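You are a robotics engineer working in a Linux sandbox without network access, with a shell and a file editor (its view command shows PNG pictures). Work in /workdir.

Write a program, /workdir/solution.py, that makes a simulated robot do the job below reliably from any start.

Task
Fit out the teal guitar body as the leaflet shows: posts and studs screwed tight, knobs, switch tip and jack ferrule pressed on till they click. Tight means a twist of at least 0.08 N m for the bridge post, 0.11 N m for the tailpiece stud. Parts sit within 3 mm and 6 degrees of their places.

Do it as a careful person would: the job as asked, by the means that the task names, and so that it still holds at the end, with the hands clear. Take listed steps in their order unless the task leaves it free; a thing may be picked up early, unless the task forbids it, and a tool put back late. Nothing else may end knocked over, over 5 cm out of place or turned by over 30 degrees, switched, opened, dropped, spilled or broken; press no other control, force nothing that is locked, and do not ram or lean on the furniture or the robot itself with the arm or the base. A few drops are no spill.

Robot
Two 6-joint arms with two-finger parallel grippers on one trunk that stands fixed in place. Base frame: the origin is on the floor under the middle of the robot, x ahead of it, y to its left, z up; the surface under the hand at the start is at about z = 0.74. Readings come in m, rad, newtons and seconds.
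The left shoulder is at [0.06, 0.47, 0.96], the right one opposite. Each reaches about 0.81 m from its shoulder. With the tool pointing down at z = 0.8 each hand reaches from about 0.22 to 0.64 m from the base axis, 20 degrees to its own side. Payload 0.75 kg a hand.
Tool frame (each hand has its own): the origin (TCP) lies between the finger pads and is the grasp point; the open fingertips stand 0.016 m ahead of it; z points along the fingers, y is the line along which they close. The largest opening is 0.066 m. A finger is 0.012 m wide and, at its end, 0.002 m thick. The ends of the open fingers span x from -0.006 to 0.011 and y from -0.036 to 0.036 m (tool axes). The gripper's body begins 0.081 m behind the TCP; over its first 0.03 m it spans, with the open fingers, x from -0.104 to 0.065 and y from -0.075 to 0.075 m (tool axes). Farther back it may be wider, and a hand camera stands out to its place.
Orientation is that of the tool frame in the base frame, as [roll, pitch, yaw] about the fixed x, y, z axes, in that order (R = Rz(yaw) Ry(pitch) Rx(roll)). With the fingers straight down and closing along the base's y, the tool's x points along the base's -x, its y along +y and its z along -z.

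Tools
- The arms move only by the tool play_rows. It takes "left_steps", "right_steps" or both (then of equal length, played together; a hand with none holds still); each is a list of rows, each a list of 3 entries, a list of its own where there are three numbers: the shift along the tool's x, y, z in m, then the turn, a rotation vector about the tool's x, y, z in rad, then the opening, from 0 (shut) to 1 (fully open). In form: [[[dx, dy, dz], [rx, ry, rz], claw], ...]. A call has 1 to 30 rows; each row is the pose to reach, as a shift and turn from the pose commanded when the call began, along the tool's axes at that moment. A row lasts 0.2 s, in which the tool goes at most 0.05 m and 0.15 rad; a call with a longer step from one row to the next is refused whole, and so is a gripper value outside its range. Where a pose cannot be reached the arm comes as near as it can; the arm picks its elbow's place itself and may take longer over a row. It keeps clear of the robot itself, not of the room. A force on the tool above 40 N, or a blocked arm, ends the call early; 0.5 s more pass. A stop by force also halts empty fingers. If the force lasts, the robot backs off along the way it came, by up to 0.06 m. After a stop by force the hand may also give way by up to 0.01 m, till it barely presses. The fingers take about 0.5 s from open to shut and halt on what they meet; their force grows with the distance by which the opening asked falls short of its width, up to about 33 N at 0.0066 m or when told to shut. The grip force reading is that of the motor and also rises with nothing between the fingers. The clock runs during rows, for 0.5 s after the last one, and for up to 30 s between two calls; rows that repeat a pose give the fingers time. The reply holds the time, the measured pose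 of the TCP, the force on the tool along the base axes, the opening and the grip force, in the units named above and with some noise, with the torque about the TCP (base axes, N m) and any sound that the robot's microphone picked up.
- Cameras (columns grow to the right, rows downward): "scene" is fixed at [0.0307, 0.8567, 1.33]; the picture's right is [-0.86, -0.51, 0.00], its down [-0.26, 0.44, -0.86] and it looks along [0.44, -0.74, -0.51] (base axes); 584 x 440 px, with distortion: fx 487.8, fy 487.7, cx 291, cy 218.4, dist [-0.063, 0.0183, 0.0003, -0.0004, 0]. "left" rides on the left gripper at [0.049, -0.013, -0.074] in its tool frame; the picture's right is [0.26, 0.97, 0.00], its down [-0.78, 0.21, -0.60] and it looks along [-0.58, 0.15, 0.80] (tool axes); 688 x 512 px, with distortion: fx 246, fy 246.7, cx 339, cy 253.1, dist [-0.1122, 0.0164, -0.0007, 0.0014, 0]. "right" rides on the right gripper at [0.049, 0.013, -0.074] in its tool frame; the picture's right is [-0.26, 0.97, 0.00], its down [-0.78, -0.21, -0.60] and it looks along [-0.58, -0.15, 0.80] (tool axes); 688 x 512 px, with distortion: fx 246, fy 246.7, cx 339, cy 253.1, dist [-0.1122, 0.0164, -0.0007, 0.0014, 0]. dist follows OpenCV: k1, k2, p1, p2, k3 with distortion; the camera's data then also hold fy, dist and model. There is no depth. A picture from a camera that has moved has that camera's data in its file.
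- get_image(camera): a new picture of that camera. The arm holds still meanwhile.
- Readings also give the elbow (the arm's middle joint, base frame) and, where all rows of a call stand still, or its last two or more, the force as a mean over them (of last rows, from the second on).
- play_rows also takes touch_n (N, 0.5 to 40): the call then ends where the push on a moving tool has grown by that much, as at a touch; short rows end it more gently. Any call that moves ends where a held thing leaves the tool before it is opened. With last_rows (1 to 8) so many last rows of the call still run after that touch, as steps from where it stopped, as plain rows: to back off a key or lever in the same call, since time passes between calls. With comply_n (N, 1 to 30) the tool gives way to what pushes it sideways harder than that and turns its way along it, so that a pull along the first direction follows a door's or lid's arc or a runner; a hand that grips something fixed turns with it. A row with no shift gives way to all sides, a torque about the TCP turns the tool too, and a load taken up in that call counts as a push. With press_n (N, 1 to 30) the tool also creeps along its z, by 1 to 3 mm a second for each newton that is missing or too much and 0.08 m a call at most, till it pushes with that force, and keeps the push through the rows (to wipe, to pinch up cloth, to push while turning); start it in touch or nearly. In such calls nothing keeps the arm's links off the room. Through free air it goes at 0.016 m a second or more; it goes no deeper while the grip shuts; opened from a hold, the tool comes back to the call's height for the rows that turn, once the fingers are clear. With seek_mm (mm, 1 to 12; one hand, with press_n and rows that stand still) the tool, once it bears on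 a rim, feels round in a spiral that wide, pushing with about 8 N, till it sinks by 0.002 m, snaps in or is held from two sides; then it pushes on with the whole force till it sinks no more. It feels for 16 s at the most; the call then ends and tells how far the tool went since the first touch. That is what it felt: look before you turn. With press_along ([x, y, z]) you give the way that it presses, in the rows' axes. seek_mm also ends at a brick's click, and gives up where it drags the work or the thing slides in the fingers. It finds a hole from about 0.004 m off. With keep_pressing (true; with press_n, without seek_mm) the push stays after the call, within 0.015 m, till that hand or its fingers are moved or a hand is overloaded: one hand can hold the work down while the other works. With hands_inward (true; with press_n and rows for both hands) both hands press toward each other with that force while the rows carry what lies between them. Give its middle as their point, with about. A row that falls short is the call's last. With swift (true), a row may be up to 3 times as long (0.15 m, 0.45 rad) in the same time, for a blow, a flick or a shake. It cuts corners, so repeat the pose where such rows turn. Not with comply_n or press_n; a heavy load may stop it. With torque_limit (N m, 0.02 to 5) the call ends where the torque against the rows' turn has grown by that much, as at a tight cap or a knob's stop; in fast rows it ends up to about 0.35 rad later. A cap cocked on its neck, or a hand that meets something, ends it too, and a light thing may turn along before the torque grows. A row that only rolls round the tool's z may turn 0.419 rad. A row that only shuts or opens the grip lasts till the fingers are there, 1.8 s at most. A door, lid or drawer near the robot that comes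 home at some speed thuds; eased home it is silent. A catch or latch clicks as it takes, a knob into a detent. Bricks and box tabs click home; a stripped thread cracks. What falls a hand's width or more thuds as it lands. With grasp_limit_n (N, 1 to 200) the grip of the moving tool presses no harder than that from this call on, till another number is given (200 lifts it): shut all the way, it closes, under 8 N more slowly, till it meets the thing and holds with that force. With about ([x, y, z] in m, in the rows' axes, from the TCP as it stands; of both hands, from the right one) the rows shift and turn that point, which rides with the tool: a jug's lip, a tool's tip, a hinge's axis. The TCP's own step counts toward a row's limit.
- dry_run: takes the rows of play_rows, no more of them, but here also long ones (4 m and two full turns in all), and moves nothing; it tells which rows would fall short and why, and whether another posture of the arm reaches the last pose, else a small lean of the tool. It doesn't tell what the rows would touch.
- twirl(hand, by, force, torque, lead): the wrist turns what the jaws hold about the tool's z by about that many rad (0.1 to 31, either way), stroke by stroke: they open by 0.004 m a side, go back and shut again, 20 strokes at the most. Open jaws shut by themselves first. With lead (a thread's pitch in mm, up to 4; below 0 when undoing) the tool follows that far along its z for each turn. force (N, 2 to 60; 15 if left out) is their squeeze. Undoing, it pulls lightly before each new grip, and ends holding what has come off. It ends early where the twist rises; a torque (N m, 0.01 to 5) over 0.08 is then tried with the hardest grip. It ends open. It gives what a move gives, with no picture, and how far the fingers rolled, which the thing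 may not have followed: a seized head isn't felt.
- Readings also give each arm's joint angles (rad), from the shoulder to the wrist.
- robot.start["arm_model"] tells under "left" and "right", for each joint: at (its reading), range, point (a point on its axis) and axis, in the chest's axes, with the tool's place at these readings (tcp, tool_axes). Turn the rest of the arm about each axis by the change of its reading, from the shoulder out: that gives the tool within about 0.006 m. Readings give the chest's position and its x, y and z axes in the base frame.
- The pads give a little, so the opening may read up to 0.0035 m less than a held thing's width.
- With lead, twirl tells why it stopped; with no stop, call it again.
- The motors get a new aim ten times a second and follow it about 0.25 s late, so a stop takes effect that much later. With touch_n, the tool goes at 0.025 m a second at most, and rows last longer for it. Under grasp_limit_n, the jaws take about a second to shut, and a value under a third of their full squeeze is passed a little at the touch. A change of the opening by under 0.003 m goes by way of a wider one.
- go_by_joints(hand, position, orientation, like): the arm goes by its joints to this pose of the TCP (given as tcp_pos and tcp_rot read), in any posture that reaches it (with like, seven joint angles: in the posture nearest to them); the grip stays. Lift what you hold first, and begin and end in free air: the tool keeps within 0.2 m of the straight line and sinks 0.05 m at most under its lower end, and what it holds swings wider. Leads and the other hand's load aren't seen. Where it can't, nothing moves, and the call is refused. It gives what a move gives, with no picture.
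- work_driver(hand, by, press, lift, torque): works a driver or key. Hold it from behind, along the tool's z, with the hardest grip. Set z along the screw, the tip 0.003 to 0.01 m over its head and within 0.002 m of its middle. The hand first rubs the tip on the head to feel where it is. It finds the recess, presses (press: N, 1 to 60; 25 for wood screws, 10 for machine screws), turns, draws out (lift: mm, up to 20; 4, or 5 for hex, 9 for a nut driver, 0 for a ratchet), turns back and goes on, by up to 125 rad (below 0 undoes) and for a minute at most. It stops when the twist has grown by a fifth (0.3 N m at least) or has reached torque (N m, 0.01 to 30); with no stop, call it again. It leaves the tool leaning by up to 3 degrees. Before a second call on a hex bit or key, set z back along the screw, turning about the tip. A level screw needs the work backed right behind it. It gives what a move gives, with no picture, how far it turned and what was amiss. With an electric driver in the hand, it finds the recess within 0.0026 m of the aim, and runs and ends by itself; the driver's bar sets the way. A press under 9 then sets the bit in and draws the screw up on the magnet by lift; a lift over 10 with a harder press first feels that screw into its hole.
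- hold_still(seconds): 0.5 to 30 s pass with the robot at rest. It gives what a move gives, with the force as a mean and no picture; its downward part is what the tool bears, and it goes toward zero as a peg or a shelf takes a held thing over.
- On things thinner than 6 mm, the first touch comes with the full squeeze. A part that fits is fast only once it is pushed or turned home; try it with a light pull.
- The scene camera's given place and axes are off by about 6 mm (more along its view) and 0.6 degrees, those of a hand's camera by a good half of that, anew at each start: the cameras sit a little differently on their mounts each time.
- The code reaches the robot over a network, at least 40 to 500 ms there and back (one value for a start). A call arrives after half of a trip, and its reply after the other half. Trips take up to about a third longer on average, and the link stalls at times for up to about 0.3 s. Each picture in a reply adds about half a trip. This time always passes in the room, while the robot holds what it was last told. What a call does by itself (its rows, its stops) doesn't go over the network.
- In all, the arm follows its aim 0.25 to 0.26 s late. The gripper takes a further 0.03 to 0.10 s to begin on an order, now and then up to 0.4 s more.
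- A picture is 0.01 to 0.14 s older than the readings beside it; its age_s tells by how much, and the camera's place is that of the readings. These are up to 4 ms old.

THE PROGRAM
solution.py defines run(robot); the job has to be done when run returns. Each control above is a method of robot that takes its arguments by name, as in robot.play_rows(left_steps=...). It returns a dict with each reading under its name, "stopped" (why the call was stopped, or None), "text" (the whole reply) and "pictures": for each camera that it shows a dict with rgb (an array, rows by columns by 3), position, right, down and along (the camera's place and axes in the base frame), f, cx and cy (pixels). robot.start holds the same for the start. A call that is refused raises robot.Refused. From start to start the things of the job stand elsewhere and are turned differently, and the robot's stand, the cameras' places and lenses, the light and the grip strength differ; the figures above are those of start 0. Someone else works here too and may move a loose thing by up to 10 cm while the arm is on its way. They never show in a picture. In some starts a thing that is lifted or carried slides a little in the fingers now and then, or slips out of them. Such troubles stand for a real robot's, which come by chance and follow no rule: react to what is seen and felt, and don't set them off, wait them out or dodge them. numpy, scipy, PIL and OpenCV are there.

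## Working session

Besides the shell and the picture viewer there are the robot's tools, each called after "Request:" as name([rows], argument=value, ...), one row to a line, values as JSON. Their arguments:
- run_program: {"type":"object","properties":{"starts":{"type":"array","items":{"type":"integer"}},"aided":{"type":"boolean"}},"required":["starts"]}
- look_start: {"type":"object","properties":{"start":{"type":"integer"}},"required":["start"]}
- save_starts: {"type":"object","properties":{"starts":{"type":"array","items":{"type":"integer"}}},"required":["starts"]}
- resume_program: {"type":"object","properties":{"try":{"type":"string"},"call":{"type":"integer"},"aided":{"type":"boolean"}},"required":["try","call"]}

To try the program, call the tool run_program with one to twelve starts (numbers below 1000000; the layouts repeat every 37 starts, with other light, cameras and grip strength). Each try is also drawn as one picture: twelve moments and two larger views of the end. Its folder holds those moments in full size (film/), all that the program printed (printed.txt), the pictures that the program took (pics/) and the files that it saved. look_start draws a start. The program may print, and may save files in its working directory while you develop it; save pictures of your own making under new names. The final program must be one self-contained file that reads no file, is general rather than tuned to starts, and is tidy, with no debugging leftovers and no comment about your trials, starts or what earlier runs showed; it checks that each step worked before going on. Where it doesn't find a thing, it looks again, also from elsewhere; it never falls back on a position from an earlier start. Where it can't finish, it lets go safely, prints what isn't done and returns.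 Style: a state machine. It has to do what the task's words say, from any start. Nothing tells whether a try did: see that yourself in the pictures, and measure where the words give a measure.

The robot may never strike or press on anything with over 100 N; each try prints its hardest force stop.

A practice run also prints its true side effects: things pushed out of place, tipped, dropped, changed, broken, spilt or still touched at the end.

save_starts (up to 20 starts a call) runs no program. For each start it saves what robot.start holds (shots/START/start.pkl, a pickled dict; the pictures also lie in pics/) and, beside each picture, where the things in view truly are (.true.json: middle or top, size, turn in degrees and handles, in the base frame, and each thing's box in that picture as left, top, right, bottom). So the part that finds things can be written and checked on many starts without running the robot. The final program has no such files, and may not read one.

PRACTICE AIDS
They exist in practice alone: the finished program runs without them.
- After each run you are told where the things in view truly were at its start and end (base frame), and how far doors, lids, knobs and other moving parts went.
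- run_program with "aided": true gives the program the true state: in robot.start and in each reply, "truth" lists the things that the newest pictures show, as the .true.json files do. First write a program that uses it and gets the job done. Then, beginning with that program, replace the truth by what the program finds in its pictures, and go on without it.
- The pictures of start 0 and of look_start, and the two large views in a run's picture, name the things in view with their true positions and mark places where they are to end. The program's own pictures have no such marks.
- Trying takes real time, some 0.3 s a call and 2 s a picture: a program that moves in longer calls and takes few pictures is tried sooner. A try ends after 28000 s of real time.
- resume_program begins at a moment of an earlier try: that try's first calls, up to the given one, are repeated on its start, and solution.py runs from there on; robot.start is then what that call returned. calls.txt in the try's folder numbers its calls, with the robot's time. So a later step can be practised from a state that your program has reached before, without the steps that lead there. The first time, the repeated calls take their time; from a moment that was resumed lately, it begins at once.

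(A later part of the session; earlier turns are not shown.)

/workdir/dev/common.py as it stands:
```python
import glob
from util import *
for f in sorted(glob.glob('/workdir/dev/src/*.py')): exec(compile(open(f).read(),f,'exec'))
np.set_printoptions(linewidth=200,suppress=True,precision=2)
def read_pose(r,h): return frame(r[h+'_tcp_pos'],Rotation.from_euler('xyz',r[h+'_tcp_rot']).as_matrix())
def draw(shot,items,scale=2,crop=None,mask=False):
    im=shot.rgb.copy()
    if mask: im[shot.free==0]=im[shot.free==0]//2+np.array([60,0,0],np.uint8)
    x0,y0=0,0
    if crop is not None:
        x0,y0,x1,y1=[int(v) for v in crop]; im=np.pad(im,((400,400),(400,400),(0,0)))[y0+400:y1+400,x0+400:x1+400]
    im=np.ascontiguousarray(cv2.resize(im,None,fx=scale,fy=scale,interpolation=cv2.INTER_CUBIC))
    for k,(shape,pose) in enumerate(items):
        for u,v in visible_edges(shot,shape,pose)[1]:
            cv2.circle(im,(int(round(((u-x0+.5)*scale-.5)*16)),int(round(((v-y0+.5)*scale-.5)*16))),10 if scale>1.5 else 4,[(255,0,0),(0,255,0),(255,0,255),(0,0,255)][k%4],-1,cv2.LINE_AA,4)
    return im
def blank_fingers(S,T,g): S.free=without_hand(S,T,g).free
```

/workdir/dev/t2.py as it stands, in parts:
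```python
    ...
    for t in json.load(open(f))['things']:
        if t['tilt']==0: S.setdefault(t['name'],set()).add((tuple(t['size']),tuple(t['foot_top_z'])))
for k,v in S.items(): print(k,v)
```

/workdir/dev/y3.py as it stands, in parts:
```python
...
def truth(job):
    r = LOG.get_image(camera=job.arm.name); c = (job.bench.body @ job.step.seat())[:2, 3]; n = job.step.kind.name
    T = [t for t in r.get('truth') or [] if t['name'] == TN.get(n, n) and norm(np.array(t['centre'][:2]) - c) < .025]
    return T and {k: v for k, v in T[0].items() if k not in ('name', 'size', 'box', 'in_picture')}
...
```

```bash
cd /workdir/runs; grep -n " SCREW" -B14 -A34 014_start5/out.txt | head -64 | cut -c1-330 | sed "s/'centre'/c/; s/'foot_top_z'/z/; s/  */ /g"; echo; grep -n " SCREW" -A28 014_start8/out.txt | cut -c1-330| sed "s/'centre'/c/; s/'foot_top_z'/z/; s/  */ /g"
```

```text
78- travel#69 [ 0.6 -1.9 -0.4] gap 18.2
79- cal#70 [-0.1 -0.3 0.3]
80- fit#70 0.76 [ 1.1 -1.1 -0.8 -2.6 -2.2 -0. ]
81- inspect True [-1. 0.1 0.7 0.3 -3.5 -0. ]
82- dest 0 [502.1 124.5 773.9] tilt 0 lean 4 cost 0.1 + 0.0 stretch 0.571
83- travel#71 [-1.3 0.3 -2.6] gap 18.2
84- cal#72 [0.1 0.2 0.3]
85- fit#72 0.74 [-0.1 -0.1 0.4 -0.6 0. -0.1]
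86- inspect True [ 0. -0.2 -0. -0. -0. -0. ]
87- INSERT #72 t114
88- sink[5.] [ 1.3 -0.3 7.4 0.1] F [ 2 -2 2]
89- sink[2.] [0.3 0.4 1.4 0.2] F [0 0 3]
90- stir[ 0. -2.7 1.1 1. ] [-0.3 -0.3 -4.1 -0. ] F [ 3 -2 2]
91- stir[-4.1 -5.3 1.1 2.5] [-0.1 -0.2 -7.2 -0.2] F [-1 1 3]
92: SCREW #76 t120
93- cal#80 [-0. 0. 0.2]
94- fit#80 0.74 [-0.1 -0. -1.1 -1.4 0.4 -0. ]
95- height -6.208533594256327 {c: [0.5, 0.128, 0.793], 'yaw': -96.0, 'tilt': 0, z: [0.778, 0.807]}
96- stroke left 0.0 [ -0. -112.5]
97- travel#82 [-0.4 -0.3 -0.5] gap 29.3
98- cal#83 [-0.1 0. -0.1]
99- sink[2.8] [ 1.1 -0.2 5.5 -0. ] F [ 2 -1 2]
100- sink[-2.2] [ 0.2 -0.3 -1.8 -0. ] F [ 3 -2 2]
101- sink[-6.] [ 0.9 -0.6 -5.5 -0. ] F [ 2 -1 3]
102- sink[-6.] [ 0.3 -0.1 -6.4 -0. ] F [ 3 -2 3]
103- settled#87 True
104- gap 19.0 10.0
105- S 0 12 [ 1.1 1.4 -2.8 0.6] T0.05 F[ 7 -5 5] [ 1.2 0.8 -2.9 0.5] T0.05 F[ 3 -2 0] [ 0.9 -0.3 -3. 0.5] T0.01 F[-7 6 -3] {c: [0.499, 0.129, 0.792], 'yaw': 153.0, 'tilt': 0, z: [0.778, 0.807]}
106- gap 19.0 9.5
107- S 1 12 [-0.4 0.9 -2.3 0.1] T0.04 F[1 0 5] [-0.4 0.7 -2.4 0.5] T0.04 F[-1 2 3] [-0.5 0.4 -2.6 0.4] T0.00 F[-2 2 4] {c: [0.499, 0.129, 0.792], 'yaw': 41.0, 'tilt': 0, z: [0.777, 0.806]}
108- gap 18.7 9.6
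109- S 2 12 [-1.5 -0.4 -2.2 0.1] T0.04 F[ 5 -5 8] [-1.7 0.1 -2.3 0.2] T0.06 F[-6 4 6] [-1.9 0.8 -3.1 0.4] T0.06 F[-12 9 2] {c: [0.499, 0.129, 0.791], 'yaw': -67.0, 'tilt': 0, z: [0.777, 0.806]}
110- gap 19.0 9.9
111- S 3 12 [-0.9 0.2 -1.5 0.3] T0.02 F[-1 1 6] [-1.2 0.4 -1.6 0.1] T0.02 F[-8 6 4] [-1.2 0.7 -1.9 0.4] T0.08 F[-6 5 5] {c: [0.499, 0.129, 0.791], 'yaw': -179.0, 'tilt': 0, z: [0.777, 0.806]}
112- gap 19.0 9.7
113- S 4 12 [-1.5 -0.5 -2.3 -0. ] T0.00 F[ 4 -3 7] [-2.1 -0. -2.5 0.1] T0.02 F[-7 4 7] [-1.7 0.7 -3.2 0.3] T-0.01 F[-10 7 1] {c: [0.499, 0.129, 0.791], 'yaw': 80.0, 'tilt': 0, z: [0.776, 0.805]}
114- gap 18.7 9.9
115- S 5 12 [-1.1 -0.3 -1.7 0.1] T0.04 F[-1 0 6] [-1.2 0.3 -1.7 0.2] T0.03 F[-2 2 8] [-1.3 0.7 -1.8 0.4] T0.06 F[-5 4 4] {c: [0.499, 0.129, 0.79], 'yaw': -34.0, 'tilt': 0, z: [0.776, 0.805]}
116- gap 19.0 9.7
117- S 6 12 [-0.5 0.7 -1.6 0.5] T0.03 F[-2 2 6] [-0.5 0.5 -1.8 0.3] T0.02 F[ 4 -3 8] [-0.7 0.4 -1.8 0.2] T0.05 F[-5 5 2] {c: [0.499, 0.129, 0.79], 'yaw': -145.0, 'tilt': 0, z: [0.775, 0.804]}
118- gap 19.0 10.0
119- S 7 12 [-0.6 -0.3 -1.2 0.3] T0.02 F[-1 0 7] [-1.3 0.1 -1.6 0.2] T0.01 F[-8 6 5] [-1. 0.4 -2.5 0.4] T0.00 F[-12 9 3] {c: [0.499, 0.129, 0.79], 'yaw': 110.0, 'tilt': 0, z: [0.775, 0.804]}
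120- gap 18.7 9.2
121- S 8 12 [-1.5 -1.1 -1.5 0.3] T0.04 F[-1 0 8] [-1.5 -0. -2.3 0.2] T0.02 F[ 3 -3 8] [-1.5 0.7 -3.2 0.6] T0.06 F[-7 5 4] {c: [0.499, 0.129, 0.789], 'yaw': -5.0, 'tilt': 0, z: [0.775, 0.804]}
122- gap 19.0 9.9
123- S 9 12 [-0.8 -0.1 -1.5 0.4] T0.01 F[ 4 -4 7] [-1.3 -0.1 -2. 0.2] T0.02 F[-1 1 9] [-1.4 0.7 -1.9 0.4] T0.05 F[-6 5 4] {c: [0.499, 0.129, 0.789], 'yaw': -117.0, 'tilt': 0, z: [0.774, 0.803]}
124- gap 19.0 9.9
125- S 10 12 [-0.4 0. -0.9 0.4] T0.00 F[ 4 -2 8] [-0.6 0. -1.1 0.5] T0.04 F[-3 2 8] [-1. 0.5 -1.4 0.2] T0.04 F[-7 5 5] {c: [0.499, 0.129, 0.788], 'yaw': 132.0, 'tilt': 0, z: [0.774, 0.803]}
126- gap 18.7 10.0
--
234- cal#284 [-0.1 -0.5 0.2]
235- fit#284 0.77 [ 0.4 -0.1 1.1 0.4 -2.6 -0. ]
236- inspect True [-0.7 0.2 -1.1 -0.4 -2.6 0. ]
237- dest 0 [506.2 172.5 772.7] tilt 0 lean 3 cost 0.2 + 0.0 stretch 0.549
238- travel#285 [1.1 0.4 0.3] gap 15.4
239- cal#286 [ 0. 0.2 -0.3]
240- fit#286 0.80 [-0.8 0.5 -1.6 0.3 4.1 -0. ]
241- inspect True [-0. -0. 0. -0. 0. -0.]
242- INSERT #286 t428
243- sink[9.6] [ 0.2 -0.9 11.5 -0.2] F [ 2 -1 3]
244- sink[6.6] [ 0.4 -0.8 7.4 -0.2] F [ 3 -2 2]
245- stir[4.6 1.9 1.1 1. ] [-1.3 0.6 -0. 0. ] F [-6 3 4]
246- stir[-0. -5. 1.1 2.5] [-0.3 0.1 -3.3 0. ] F [-4 2 9]
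247- stir[-3.3 -5.3 1.1 2.5] [-0.2 0.2 -3.3 0.3] F [ 3 -2 13]

55: SCREW #49 t83
56- cal#53 [ 0.1 -0.1 0.1]
57- fit#53 0.38 [-0.1 -0. -3.5 1.4 2.2 -1.4]
58- height -8.578933506401043 {c: [0.507, 0.028, 0.793], 'yaw': 24.0, 'tilt': 39, z: [0.774, 0.812]}
59- stroke left 19.999999999999993 [-262.5 -367.5]
60- travel#57 [-1.5 1. -1.1] gap 29.9
61- cal#58 [ 0.3 -0.2 -0.6]
62- sink[0.4] [ 1.7 -0.3 3.8 0.1] F [ 2 -2 2]
63- sink[-4.6] [-0. 1.6 -4.6 0.1] F [-3 3 2]
64- sink[-8.4] [ -1.1 1.8 -10. 0.1] F [-10 10 2]
65- sink[-8.4] [-0.7 -1.3 -8.7 -0.2] F [-5 3 0]
66- sink[-8.4] [-0.1 -1. -8.8 -0.2] F [-6 7 2]
67- sink[-8.4] [-0.2 -1.1 -9.3 -0.2] F [ 3 -4 2]
68- sink[-8.4] [ 0.4 -0.5 -9.2 0.1] F [1 0 2]
69- settled#66 True
70- gap 0.0 4.4
71- S 0 12 [-5.3 -7.9 -3.2 -0.6] T0.02 F[ 7 -9 4] [-4.2 -0. -3.2 -0. ] T0.00 F[-10 7 2] [-3.8 0.5 -3.4 -0.1] T0.06 F[-12 8 2] {c: [0.521, 0.014, 0.794], 'yaw': 48.0, 'tilt': 59, z: [0.777, 0.812]}
72- gap 0.0 12.0
73- S 1 12 [-3.7 -3.6 -6.5 -0.2] T0.00 F[ 9 -10 2] [-1.8 2.5 -3.7 0.1] T0.03 F[-10 8 1] [-3.3 -0.2 -4. 0.1] T0.01 F[-12 9 2] []
74- gap 0.0 14.0
75- S 2 12 [-2.7 -3.4 -6.7 -0. ] T-0.01 F[ 8 -10 3] [-1.6 2. -5. 0.1] T0.06 F[-11 8 1] [-2.8 -0. -4.4 0.1] T0.01 F[-12 10 2] []
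76- gap 0.0 6.8
77- S 3 12 [-3.6 -4.3 -6.4 -0.1] T-0.01 F[ 11 -10 3] [-2.1 2.9 -3.6 0.3] T0.04 F[-10 8 1] [-2.4 1.5 -4.1 -0.1] T0.00 F[-13 9 1] []
78- gap 0.0 7.2
79- S 4 12 [-3.8 -3.1 -6.5 -0. ] T0.00 F[ 8 -10 2] [-2. 1.5 -4.1 0.2] T0.05 F[-11 8 1] [-3. 0.4 -4.3 0.3] T0.05 F[-12 10 1] []
80- gap 0.0 9.4
81- S 5 12 [-3.2 -3.5 -6.6 -0.2] T-0.03 F[ 8 -10 4] [-1.1 2.4 -5.2 0.1] T0.01 F[-10 9 2] [-2. 1. -4.6 0.2] T0.01 F[-13 10 1] []
82- gap 0.0 9.6
83- S 6 12 [-2.9 -4.5 -6.6 -0.3] T-0.02 F[ 8 -10 2] [-1.8 3.2 -5.1 0.1] T0.07 F[-9 9 1] [-3. 1.7 -4.8 -0. ] T0.05 F[-13 9 0] []
```

```bash
cd /workdir/runs; cat > ../dev/o.sh <<'E'
#!/bin/bash
# o.sh run from to
sed -n "$2,$3p" /workdir/runs/$1/out.txt | cut -c1-${4:-330} | sed "s/'centre'/c/; s/'foot_top_z'/z/; s/  */ /g; s/\[ /[/g; s/ \]/]/g"
E
chmod +x ../dev/o.sh; ../dev/o.sh 014_start5 127 205; echo ...; ../dev/o.sh 014_start5 246 262; echo; ../dev/o.sh 014_start8 32 55
```

```text
 S 11 12 [-0.3 0.3 -0.7 0.3] T0.04 F[4 -3 7] [-0.5 0.2 -0.9 0.3] T0.00 F[-2 1 6] [-0.6 0.4 -1. 0.2] T0.03 F[-1 1 4] {c: [0.499, 0.129, 0.788], 'yaw': 22.0, 'tilt': 0, z: [0.774, 0.803]}
 gap 19.0 10.2
 S 12 12 [-0.6 0.1 -1.2 0.6] T0.10 F[6 -5 9] [-0.3 0.3 -1.1 1.] T0.11 F[-8 6 3] [0.1 0.2 -1.3 1.2] T0.18 F[-3 2 5] {c: [0.5, 0.129, 0.788], 'yaw': -87.0, 'tilt': 0, z: [0.773, 0.802]}
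 gap 19.0 9.5
 S 13 12 [-3.2 -4.1 0.3 0.5] T0.10 F[-9 5 6] [-2.8 -0.4 -1.1 0.9] T0.17 F[1 -2 9] [0.2 0.2 -1.2 1.5] T0.20 F[1 -1 5] {c: [0.5, 0.129, 0.788], 'yaw': -91.0, 'tilt': 0, z: [0.773, 0.802]}
 gap 19.2 9.8
 S 14 12 [-2.9 -3.4 -0.1 0.4] T0.09 F[-5 3 5] [-0.7 0.1 -1.2 0.5] T0.05 F[-3 3 4] [0.4 0.1 -1.4 1.2] T0.13 F[-6 5 3] {c: [0.5, 0.129, 0.788], 'yaw': -95.0, 'tilt': 0, z: [0.773, 0.802]}
 gap 19.0 10.1
 S 15 12 [-0.4 -0.4 -1.3 0.9] T0.13 F[7 -6 8] [0.5 0.6 -1.4 1.] T0.04 F[-8 6 3] [0.1 0.1 -1.3 1.2] T0.11 F[-9 8 3] {c: [0.5, 0.129, 0.788], 'yaw': -95.0, 'tilt': 0, z: [0.773, 0.802]}
 VERIFY #216 t330
 cal#218 [0.2 -0.3 0.2]
 fit#218 0.83 [-0.4 -0.7 -1.1 -2.7 1.4 -0.]
 VERDICT 0.83 [-0.4 -0.7 -1.1 -2.7 1.4 -0.]
STEP 2 tailpiece #218 t330
 PLAN #218 t330
 plan right cost 4.3 gcost 0.0 lean 4 seats 1 [-0. -0.2 2.8] places 31
 APPROACH #220 t335
 travel#221 [-4.3 -0.3 -0.5] gap 41.5
 fit#222 0.62 [0.5 0. -2. -0.3 -0.2 -0.1]
 TAKE #222 t338
 sink[9.] [3.3 0.5 9.7 0.2] F [2 0 3]
 sink[4.] [-0.1 -0.4 4.4 0.1] F [0 0 4]
 sink[0.2] [0. -0.5 0.2 0.] F [1 0 4]
 settled#225 True
 gap 17.5 33.1
 CARRY #226 t343
 dest 6 [303. 8. 740.] tilt 0 lean 4 cost 0.1 + 4.1 stretch 0.546
 travel#227 [-0.2 -2.8 -2.9] gap 17.5
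 cal#228 [0.3 -0.6 -0.]
 fit#228 0.70 [0. -0. -0.6 0.5 2. 0.]
 inspect True [-0.1 -0.3 0. -0. -0.4 -0.3]
 SET_DOWN #228 t349
 sink[5.] [0.4 2. 6.9 0.2] F [1 2 1]
 sink[2.] [-1.5 -1.8 0.1 -0.] F [-4 -7 1]
 sink[-0.7] [-0.7 -0.8 -0.4 -0.] F [-4 -7 3]
 PLAN #234 t356
 plan left cost 0.1 gcost 0.0 lean 0 seats 1 [0. 0. 2.5] places 31
 APPROACH #236 t360
 travel#237 [-0.6 3.2 -2.2] gap 41.8
 cal#238 [0.2 0.1 -0.2]
 fit#238 0.71 [0.4 -1.5 -0.7 -0.3 -0.7 -0.8]
 TAKE #238 t364
 sink[9.] [0.5 -1.9 11.2 0.1] F [1 -2 2]
 sink[4.] [-0.1 -0.6 5. 0.2] F [2 -3 3]
 sink[0.2] [-0.5 0.6 -0.4 -0.4] F [0 1 5]
 sink[0.2] [-0.6 0.5 -0.4 -0.4] F [0 1 5]
 sink[0.2] [-0.6 0.5 -0.4 -0.4] F [0 1 6]
 sink[0.2] [-0.6 0.4 -0.4 -0.4] F [-4 7 6]
 settled#244 True
 gap 17.5 32.8
 CARRY #245 t371
 dest 0 [465. 172.9 784.9] tilt 0 lean 0 cost 0.1 + 0.0 stretch 0.506
 travel#246 [-2.3 0.6 -1.4] gap 17.5
 cal#247 [-0.4 0.1 -0.1]
 fit#247 0.62 [0.1 0.8 -0.5 4.4 -1.2 0.4]
 inspect True [-0.5 1.4 0.3 -4.4 -1.6 -0.3]
 dest 0 [465. 172.9 784.9] tilt 0 lean 5 cost 0.1 + 0.0 stretch 0.502
 travel#248 [-1.7 0.9 -2.4] gap 17.5
 cal#249 [0. 0. -0.3]
 fit#249 0.58 [-0. -0. 0.2 0. 0.2 -0.]
 inspect True [0. 0. -0. -0. 0. -0.1]
 INSERT #249 t378
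 sink[5.] [1.6 -0.9 6.9 -0.1] F [1 -1 3]
 sink[2.] [-0.3 0. 2. -0.1] F [-1 0 1]
 sink[-0.5 0.5] [0.1 -0.2 0.4 -0.2] F [2 -1 3]
 VERIFY #255 t385
 cal#257 [-0.1 0.1 0.2]
 fit#257 0.66 [-0. -0.5 -2.4 -1. -2. -1.3]
 VERDICT 0.66 [-0. -0.5 -2.4 -1. -2. -1.3]
STEP 3 tailpiece stud #257 t386
 PLAN #257 t386
 plan right cost 4.2 gcost 0.0 lean 0 seats 1 [0. 0. 20.] places 11
 APPROACH #259 t389
 travel#260 [-1.4 -0.2 -2.3] gap 41.5
 fit#261 0.78 [-0.6 0.3 0.1 0.1 -0.2 -0.]
 TAKE #261 t392
 sink[9.] [3.2 0.4 11.5 0.1] F [1 1 2]
 sink[4.] [0.4 0.6 5.1 0.3] F [1 0 2]
 sink[0.2] [-2.7 -0.9 -0.7 -0.1] F [-3 -2 2]
...
 stir[-0. -5. 1.1 2.5] [-0.3 0.1 -3.3 0.] F [-4 2 9]
 stir[-3.3 -5.3 1.1 2.5] [-0.2 0.2 -3.3 0.3] F [3 -2 13]
 SCREW #291 t436
 cal#295 [-0.1 -0. 0.2]
 fit#295 0.80 [0.1 0.1 2.8 0.5 -2.1 -0.]
 height -2.2648877612894136 {c: [0.503, 0.177, 0.796], 'yaw': 107.0, 'tilt': 0, z: [0.78, 0.811]}
 stroke left 0.0 [-142.5 -465.]
 travel#297 [-1.5 0.5 -2.9] gap 28.3
 cal#298 [0.6 0. -0.]
 sink[6.7] [1.3 -1. 10.1 -0.] F [1 -1 3]
 sink[1.7] [0. 0.3 2.6 0.1] F [0 0 2]
 sink[-2.1] [-0.4 0.3 -2.6 0.2] F [-1 1 3]
 settled#301 True
 gap 15.8 9.7
 S 0 12 [0.2 0.1 -1. 0.5] T0.03 F[-2 2 3] [0.6 -0.3 -1.4 0.2] T0.04 F[4 -2 7] [0.3 -0.6 -1.9 0.6] T0.05 F[-2 2 5] {c: [0.504, 0.177, 0.795], 'yaw': -73.0, 'tilt': 0, z: [0.78, 0.811]}
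 gap 15.8 9.8
 S 1 12 [-0.4 -0.2 -0.3 0.2] T0.02 F[5 -3 9] [0.2 -0. -0.8 0.4] T0.03 F[-2 1 7] [0.4 -0.2 -1.2 0.5] T0.05 F[-2 2 6] {c: [0.504, 0.177, 0.795], 'yaw': 108.0, 'tilt': 0, z: [0.779, 0.81]}

 TAKE #36 t64
 sink[9.] [0.9 0.3 9.8 0.1] F [1 -1 2]
 sink[4.] [1.3 0.3 5.4 0.1] F [1 -1 3]
 sink[0.2] [1.3 -0.5 1.6 0.1] F [2 0 3]
 sink[0.2] [0.7 -0.4 0.4 -0.2] F [2 0 3]
 settled#40 True
 gap 18.7 23.5
 CARRY #41 t70
 dest 0 [502.6 21.9 774.] tilt 0 lean 24 cost 1.2 + 0.0 stretch 0.579
 travel#42 [0.9 -1.3 -2.3] gap 18.7
 cal#43 [-0.1 0.1 -0.2]
 fit#43 0.77 [2.3 1.4 -0.2 2.5 -4.1 0.]
 inspect True [-3. -0.8 1.3 0.9 -4.7 -0.1]
 dest 0 [502.6 21.9 774.] tilt 0 lean 20 cost 1.5 + 0.0 stretch 0.593
 travel#44 [0.6 -1.3 -4.2] gap 18.7
 cal#45 [-0.2 -0.4 0.]
 fit#45 0.76 [0.1 0.2 -0.2 0.3 0.2 0.]
 inspect True [0. 0. 0. -0. 0. 0.3]
 INSERT #45 t77
 sink[5.] [-0.5 1. 9. -0.2] F [1 3 3]
 sink[2.] [-0.5 1.1 1.7 -0.1] F [2 2 2]
 stir[0. -2.7 1.1 1.] [0.1 0.7 -2.7 0.5] F [1 2 6]
 stir[-2.7 -5.3 1.1 2.5] [0.8 1.5 -3.1 0.3] F [4 6 8]
 SCREW #49 t83
```

```bash
cd /workdir/runs; ../dev/o.sh 014_start5 263 300 | grep -v "^ gap" | sed 's/F\[[^]]*\]//g' | cut -c1-200; cd ../dev; python3 v.py 014_start8 36,43,45,53,58 3 5 50; cp /tmp/a.png /tmp/b.png;  python3 v.py 014_start8 36,43,45,53,58 3 5 50 plain; cp /tmp/a.png /tmp/c.png; python3 v.py 014_start5 70,72,80,218,295 3 5 50; cp /tmp/a.png /tmp/d.png;  python3 v.py 014_start5 70,72,80,218,295 3 5 50 plain; python3 - <<'E'
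import cv2,numpy as np
cv2.imwrite('/tmp/a.png',np.vstack([cv2.imread('/tmp/%s.png'%c) for c in 'bcda']))
E
```

```text
 S 2 12 [-0.1 -0.1 0.2 0.1] T0.06  [0.4 -0.1 -1.1 0.5] T0.05  [0.4 -0.2 -1.5 0.3] T0.00  {c: [0.504, 0.177, 0.794], 'yaw': -72.0, 'tilt': 0, z: [0.779, 0.81]}
 S 3 12 [0.2 -0.4 0.7 0.3] T0.07  [0.8 -0.4 -0.3 0.5] T0.07  [0.3 -0.6 -1.1 0.2] T0.01  {c: [0.504, 0.177, 0.794], 'yaw': 108.0, 'tilt': 0, z: [0.778, 0.809]}
 S 4 12 [-0.5 -0.1 0.4 0.6] T0.02  [0. 0.4 -0.6 0.2] T0.04  [0.7 0.2 -1.1 0.4] T-0.01  {c: [0.504, 0.177, 0.793], 'yaw': -72.0, 'tilt': 0, z: [0.777, 0.808]}
 S 5 12 [0.5 -0.2 1.1 0.7] T0.05  [0.6 -0.3 0.9 0.3] T0.08  [0.7 -0.6 -0.1 0.4] T0.02  {c: [0.504, 0.177, 0.792], 'yaw': 108.0, 'tilt': 0, z: [0.777, 0.808]}
 S 6 12 [0.1 -0.3 2.5 0.6] T0.07  [0.8 -0.4 0.8 0.2] T-0.01  [0.6 -0.6 -0.2 0.1] T0.00  {c: [0.504, 0.176, 0.792], 'yaw': -73.0, 'tilt': 0, z: [0.776, 0.807]}
 S 7 12 [-0.3 -0.4 1.5 0.4] T0.05  [0.3 0.1 0.7 0.4] T0.05  [0.8 -0.2 -0.9 0.6] T0.04  {c: [0.504, 0.176, 0.791], 'yaw': 108.0, 'tilt': 0, z: [0.776, 0.807]}
 S 8 12 [-0.2 -0.3 0.6 0.4] T0.04  [0.2 0.3 0.4 0.4] T0.06  [0.8 0.1 0.2 0.5] T0.03  {c: [0.504, 0.176, 0.79], 'yaw': -72.0, 'tilt': 0, z: [0.775, 0.806]}
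 S 9 12 [-0.2 -0.2 1. 0.5] T0.05  [0.4 0.1 0.4 0.5] T0.07  [0.6 -0.3 -0.8 0.4] T-0.01  {c: [0.504, 0.177, 0.79], 'yaw': 108.0, 'tilt': 0, z: [0.774, 0.805]}
 S 10 12 [0. -0.1 0.4 0.6] T0.08  [0.6 -0.2 -0.8 0.3] T0.04  [0.3 -0.3 -1. 0.5] T0.04  {c: [0.504, 0.177, 0.789], 'yaw': -71.0, 'tilt': 0, z: [0.774, 0.805]}
 S 11 12 [0.4 -0. 0.1 0.5] T0.09  [0.4 -0.2 -0.5 0.5] T0.06  [0.4 -0.6 -1. 0.6] T0.07  {c: [0.504, 0.177, 0.789], 'yaw': 109.0, 'tilt': 0, z: [0.773, 0.804]}
 S 12 12 [0.5 -0.1 -0.4 1.3] T0.17  [0.7 -0.3 -1.1 1.2] T0.16  [0.2 -0.6 -3.4 1.1] T0.16  {c: [0.503, 0.177, 0.788], 'yaw': 83.0, 'tilt': 0, z: [0.773, 0.804]}
 S 13 12 [0.9 0.3 -1.3 0.6] T0.08  [0.4 -1.3 -1.9 1.1] T0.15  [-2.5 -3.8 -4.1 0.5] T0.08  {c: [0.503, 0.177, 0.788], 'yaw': 84.0, 'tilt': 0, z: [0.773, 0.804]}
 S 14 12 [0.8 0.2 -2.1 1.1] T0.15  [-0.1 -1. -2.1 0.9] T0.11  [-2.1 -2.5 -4.2 0.5] T0.11  {c: [0.503, 0.177, 0.788], 'yaw': 77.0, 'tilt': 0, z: [0.773, 0.804]}
 !#421 play_rows: stopped in row 20 (left hand): the arm was blocked (hand on something outside);M
Traceback (most recent call last):
 File "solution.py", line 1872, in run
 else: job = Job(LOG); job.run()
 ~~~~~~~^^
 File "solution.py", line 1530, in run
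 state = getattr(self, state.name.lower())()
 File "solution.py", line 1826, in g
 r = f(self)
 File "solution.py", line 1896, in screw
 a.play([a.aim(tool(t), 1) for t in part]); o.append('%s T%.2f F%s' % (-a.miss(tool(part[-1]), FINGERTIP * UP)[[0, 1, 2, 5]] * U[:4], a.reading('wrist_torque')[2], a.reading('contact_force').round().a
```

View /tmp/a.png

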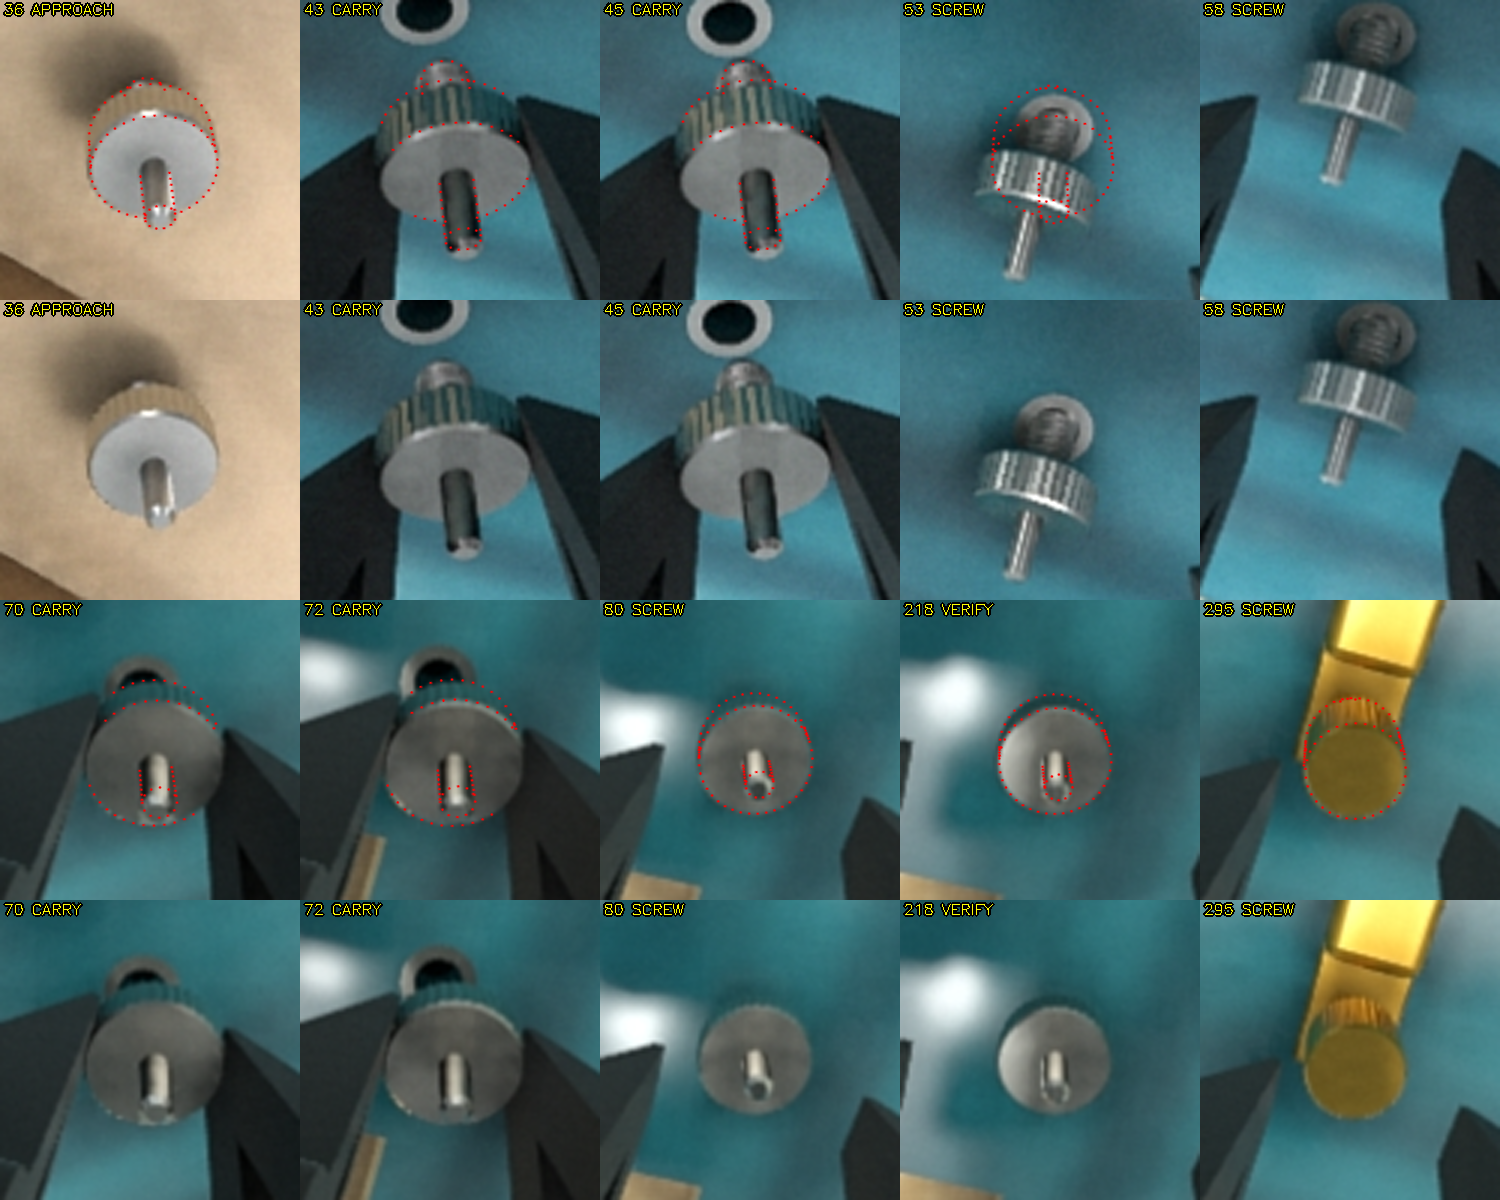

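```bash
cd /workdir/runs; n=$(grep -n "STEP 10" 014_start1/out.txt | cut -d: -f1); ../dev/o.sh 014_start1 $n 600 200 | awk '/^ (PLAN|APPROACH|TAKE|CARRY|SET_DOWN)/{p=0} /^ (INSERT|PRESS|VERIFY|SEARCH)/{p=1} p&&!/cal#|fit#/||/STEP|inspect|False|dest/' | head -150
```

```text
STEP 10 pickguard #34 t49
 dest 0 [390.8 -22.9 785.] tilt 0 lean 4 cost 0.2 + 0.0 stretch 0.580
 inspect True [-0.2 0.3 -0.8 0.1 -0.6 0.1]
 INSERT #47 t86
 sink[10.9] [-1.7 1. 10.3 -0.2] F [-6 10 2]
 sink[7.9] [-1.2 -0.1 6.9 -0.2] F [-5 7 2]
 stir[5.9 3.2 1.1 1.] [0.7 -0.3 1.8 0.] F [-8 9 1]
 stir[1.8 -0.3 1.1 2.5] [0.8 -0.5 1.7 -0.] F [-4 5 9]
 VERIFY #54 t96
 VERDICT 0.77 [0.7 -0.4 -0.4 -0.5 0.7 -0.]
STEP 11 jack ferrule #56 t97
 dest 0 [411.2 215.8 773.5] tilt 0 lean 1 cost 0.0 + 0.0 stretch 0.440
 inspect True [-0.1 0.3 -0.1 0. -0. 0.]
 INSERT #64 t110
 sink[5.] [0.4 -0.3 6.6 0.2] F [0 1 2]
 sink[2.] [1.4 -1. 3.9 0.1] F [0 0 3]
 stir[0. -2.7 1.1 1.] [0.5 0.4 -4.8 -0.2] F [1 -1 1]
 stir[-4.8 -9.8 1.1 2.5] [0.3 0.2 -11.8 -0.2] F [0 1 2]
 PRESS #68 t116
 T []
 sink[-12.3 6.] [0.5 0.2 -12.9 -0.2] F [2 -1 11]
 sink[-13.4 10.] [0.6 0.2 -13. -0.2] F [0 1 17]
 sink[-13.5 14.] [0.6 0.2 -13.1 -0.2] F [-1 1 20]
 sink[-13.6 18.] [0.6 0.2 -13.2 -0.2] F [-1 1 23]
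 sink[-13.7 22.] [0.6 0.2 -13.2 -0.2] F [-3 2 27]
 sink[-13.7 26.] [0.6 0.2 -13.2 -0.2] F [-2 2 25]
 sink[-13.7 30.] [0.8 0.2 -13.4 -0.2] F [1 -1 37]
 T []
 T []
 gap 0.0 24.1
 travel#83 [-1.3 0.6 -1.1] gap 0.0
 sink[-4.5] [0.1 0.3 -3.5 -0.] F [-1 2 3]
 sink[-7.5] [1.4 -0.8 -5.3 -0.] F [0 0 2]
 sink[-5.8 2.] [1. -0.4 -6.8 0.] F [1 0 2]
 !#87 play_rows: heard: snap
 sink[-7.3 8.] [-1.6 1.5 -10.6 0.2] F [-2 3 6]
 sink[-11.1 14.] [-1.2 1.4 -11. 0.2] F [0 0 22]
 sink[-11.5 20.] [-1.2 1.5 -11.2 0.3] F [-4 4 26]
 sink[-11.7 26.] [-1.2 1.2 -11.4 0.3] F [-2 2 33]
 !#91 play_rows: stopped in row 2 (left hand): the force on the tool passed its limit at 43 N (the readings are from after the stop);M
 sink[-11.9 30.] [-0.9 0.4 -10.6 0.3] F [2 -2 1]
 T []
 T []
 VERIFY #94 t141
 VERDICT 0.88 [-0.8 -0.1 1.2 -1. 0.6 -0.]
STEP 12 switch washer #96 t142
 dest 5 [292.6 -32. 740.] tilt 0 lean 1 cost 18.6 + 4.6 stretch 0.559
 inspect True [0. 0.1 -0. -0.1 -0.1 -0.1]
 settled#126 False
 dest 0 [548.3 -104.7 785.] tilt 0 lean 12 cost 0.3 + 0.0 stretch 0.573
 inspect True [-0. -0.2 -0.1 0.1 -0.1 -1.5]
 INSERT #129 t190
 sink[8.9] [-0.3 -2.3 8.7 -0.1] F [-6 -5 1]
 sink[5.9] [2.5 0.1 9.3 -0.1] F [1 1 2]
 stir[3.9 1.2 1.1 1.] [0.8 1.8 4. -0.1] F [2 1 6]
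 stir[1.7 1.2 1.9 2.] [0.7 1.6 3.5 0.2] F [0 0 8]
 stir[1.7 1.2 2.7 3.] [0.9 -0.5 -0.4 -0.] F [2 1 5]
 VERIFY #137 t205
 VERDICT 0.87 [0.3 -0.2 -0. -0.2 0.2 -0.]
STEP 13 switch tip #139 t206
 dest 4 [308.5 -16. 740.] tilt 0 lean 4 cost 0.0 + 4.7 stretch 0.534
 inspect False [0. 0. 0. 0. 0. 0.]
 dest 0 [548.1 -104.8 789.] tilt 0 lean 12 cost 0.4 + 0.0 stretch 0.570
 inspect True [0.1 -0.2 -0. 0. 0. -0.1]
 INSERT #180 t269
 sink[19.5] [1. 0.1 21.2 -0.3] F [0 1 2]
 sink[16.5] [0.2 0.1 17.2 0.2] F [-1 0 2]
 stir[14.5 11.8 1.1 1.] [-0.1 -0.3 11.8 0.2] F [3 2 6]
 stir[11.8 6.8 1.1 2.5] [0.4 -0. 8.9 0.1] F [-4 -3 7]
 !#185 play_rows: heard: snap
 stir[8.9 3.9 1.1 2.5] [0.6 -0.1 5.9 -0.] F [1 1 10]
 stir[5.9 3.7 1.1 2.5] [0.7 -0.1 5.7 -0.] F [5 3 11]
 PRESS #186 t279
 T []
 sink[5.2 6.] [0.6 -0.1 5.7 -0.] F [-4 -3 8]
 sink[5.2 10.] [0.7 -0.2 5.6 -0.] F [6 5 15]
 sink[5.1 14.] [0.6 -0.3 5.7 -0.] F [2 0 16]
 sink[5.2 18.] [0.7 -0.3 5.5 -0.] F [8 5 22]
 sink[5. 22.] [0.7 -0.4 5.6 -0.1] F [-5 -4 21]
 sink[5.1 26.] [0.6 -0.5 5.5 -0.1] F [1 0 26]
 sink[5. 30.] [-1.6 -1.4 -0.4 0.2] F [-1 -1 26]
 T []
 T []
 VERIFY #199 t291
 VERDICT 0.59 [-0.9 -0.4 1.5 -1.9 3.3 0.]
STEP 14 black knob #201 t292
 dest 0 [376.6 161.7 787.2] tilt 0 lean 0 cost 0.0 + 0.0 stretch 0.449
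 inspect True [-0.1 0.1 -0. 0. 0.1 -0.]
 INSERT #212 t310
 sink[16.5] [-1.1 -0.1 16.1 0.] F [-2 3 1]
 sink[13.5] [-0.9 -0.3 13.5 0.] F [-3 2 2]
 stir[11.5 8.8 1.1 1.] [0.3 -0.3 9.1 -0.2] F [-1 1 4]
 stir[9.1 4.1 1.1 2.5] [0.3 -0.4 3.1 0.1] F [-2 2 4]
 !#217 play_rows: heard: snap
 stir[3.1 2. 1.1 2.5] [0.3 -0. 2.3 0.] F [-3 2 10]
 PRESS #217 t319
 T {c: [0.378, 0.158, 0.794], 'yaw': -151.0, 'tilt': 0, z: [0.786, 0.801]}
 sink[1.8 6.] [0.3 -0. 2.2 0.] F [-4 4 11]
 sink[1.7 10.] [0.4 -0.1 2.2 0.1] F [0 0 17]
 sink[1.7 14.] [0.3 -0.1 2.1 0.1] F [-5 3 19]
 sink[1.6 18.] [0.3 -0.1 2.1 0.2] F [-4 3 20]
 sink[1.6 22.] [0. 0. 1.7 0.2] F [-3 2 22]
 sink[1.2 26.] [0. -0.2 0.1 0.4] F [0 -2 26]
 sink[-0.4 30.] [0.1 -0.3 0. -0.1] F [0 -2 32]
 T {c: [0.378, 0.158, 0.794], 'yaw': -155.0, 'tilt': 0, z: [0.786, 0.801]}
 T {c: [0.378, 0.158, 0.794], 'yaw': -155.0, 'tilt': 0, z: [0.786, 0.801]}
 VERIFY #230 t330
 VERDICT 0.73 [-0.6 0.3 1. 0.1 0.4 0.]
STEP 15 black knob #232 t332
 dest 0 [336.4 179.5 787.2] tilt 0 lean 1 cost 0.0 + 0.0 stretch 0.409
 inspect True [0.1 -0. -0.1 -0. 0.1 0.1]
 INSERT #241 t346
 sink[16.5] [-1.1 2.2 15.6 -0.] F [-3 2 2]
 sink[13.5] [0.7 1. 13.3 0.1] F [-4 3 2]
 stir[11.5 8.8 1.1 1.] [0.1 -0.3 8.9 -0.2] F [-2 2 4]
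 !#245 play_rows: heard: snap
 stir[8.9 3.9 1.1 2.5] [-0.1 -0.1 3.3 -0.1] F [-4 6 5]
 stir[3.3 2. 1.1 2.5] [-0.1 0.1 3. -0.] F [-3 3 12]
 PRESS #246 t354
 T {c: [0.338, 0.176, 0.794], 'yaw': 85.0, 'tilt': 0, z: [0.786, 0.801]}
 sink[2.5 6.] [-0.1 0.2 2.9 0.1] F [-3 4 14]
 sink[2.4 10.] [-0.1 0.1 2.9 0.1] F [-3 3 18]
 sink[2.4 14.] [-0.1 0.1 2.8 0.1] F [-3 3 20]
 sink[2.3 18.] [-0.1 -0. 2.4 0.2] F [-1 2 24]
 sink[1.9 22.] [-0.1 0.1 2.3 -0.] F [-2 2 26]
 sink[1.8 26.] [-0.1 0.1 1.9 0.2] F [-4 4 26]
 sink[1.4 30.] [-0.1 0.1 -0.1 0.3] F [1 0 29]
 T {c: [0.338, 0.176, 0.794], 'yaw': 82.0, 'tilt': 0, z: [0.786, 0.801]}
 T {c: [0.338, 0.176, 0.794], 'yaw': 82.0, 'tilt': 0, z: [0.786, 0.801]}
 VERIFY #259 t365
 VERDICT 0.77 [-0.7 0.4 1.3 -0. 0.7 0.]
STEP 16 amber knob #261 t366
 settled#271 False
 dest 0 [372.1 88.6 787.3] tilt 0 lean 8 cost 0.1 + 0.0 stretch 0.470
 inspect True [-0.1 0. -0. -0. 0.2 0.1]
 INSERT #274 t390
 sink[16.5] [0.1 0.2 16.4 0.] F [-2 3 2]
 sink[13.5] [0.8 -0.1 15.4 -0.1] F [0 1 2]
 stir[11.5 8.8 1.1 1.] [1.7 -1.3 12.5 -0.1] F [0 1 8]
 stir[9.3 8.8 1.9 2.] [1.5 -1.1 12.4 0.1] F [0 -1 11]
 stir[9.3 8.8 2.7 3.] [2. -1.7 12.4 0.2] F [1 -1 11]
 stir[9.3 8.8 3.5 3.] [-1.1 0.9 5.6 0.1] F [-1 1 1]
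 !#281 play_rows: heard: snap
 stir[5.6 2. 1.1 2.5] [-0.2 0.4 2.7 -0.] F [-1 4 8]
 PRESS #281 t405
 T {c: [0.373, 0.085, 0.794], 'yaw': -124.0, 'tilt': 0, z: [0.786, 0.801]}
 sink[2.2 6.] [-0.3 0.4 2.7 -0.1] F [-1 3 9]
 sink[2.2 10.] [-0.3 0.4 2.7 -0.1] F [3 -2 13]
 sink[2.2 14.] [-0.3 0.3 2.6 -0.2] F [2 -2 18]
 sink[2.1 18.] [-0.2 0.4 2.5 -0.2] F [1 -2 21]
```

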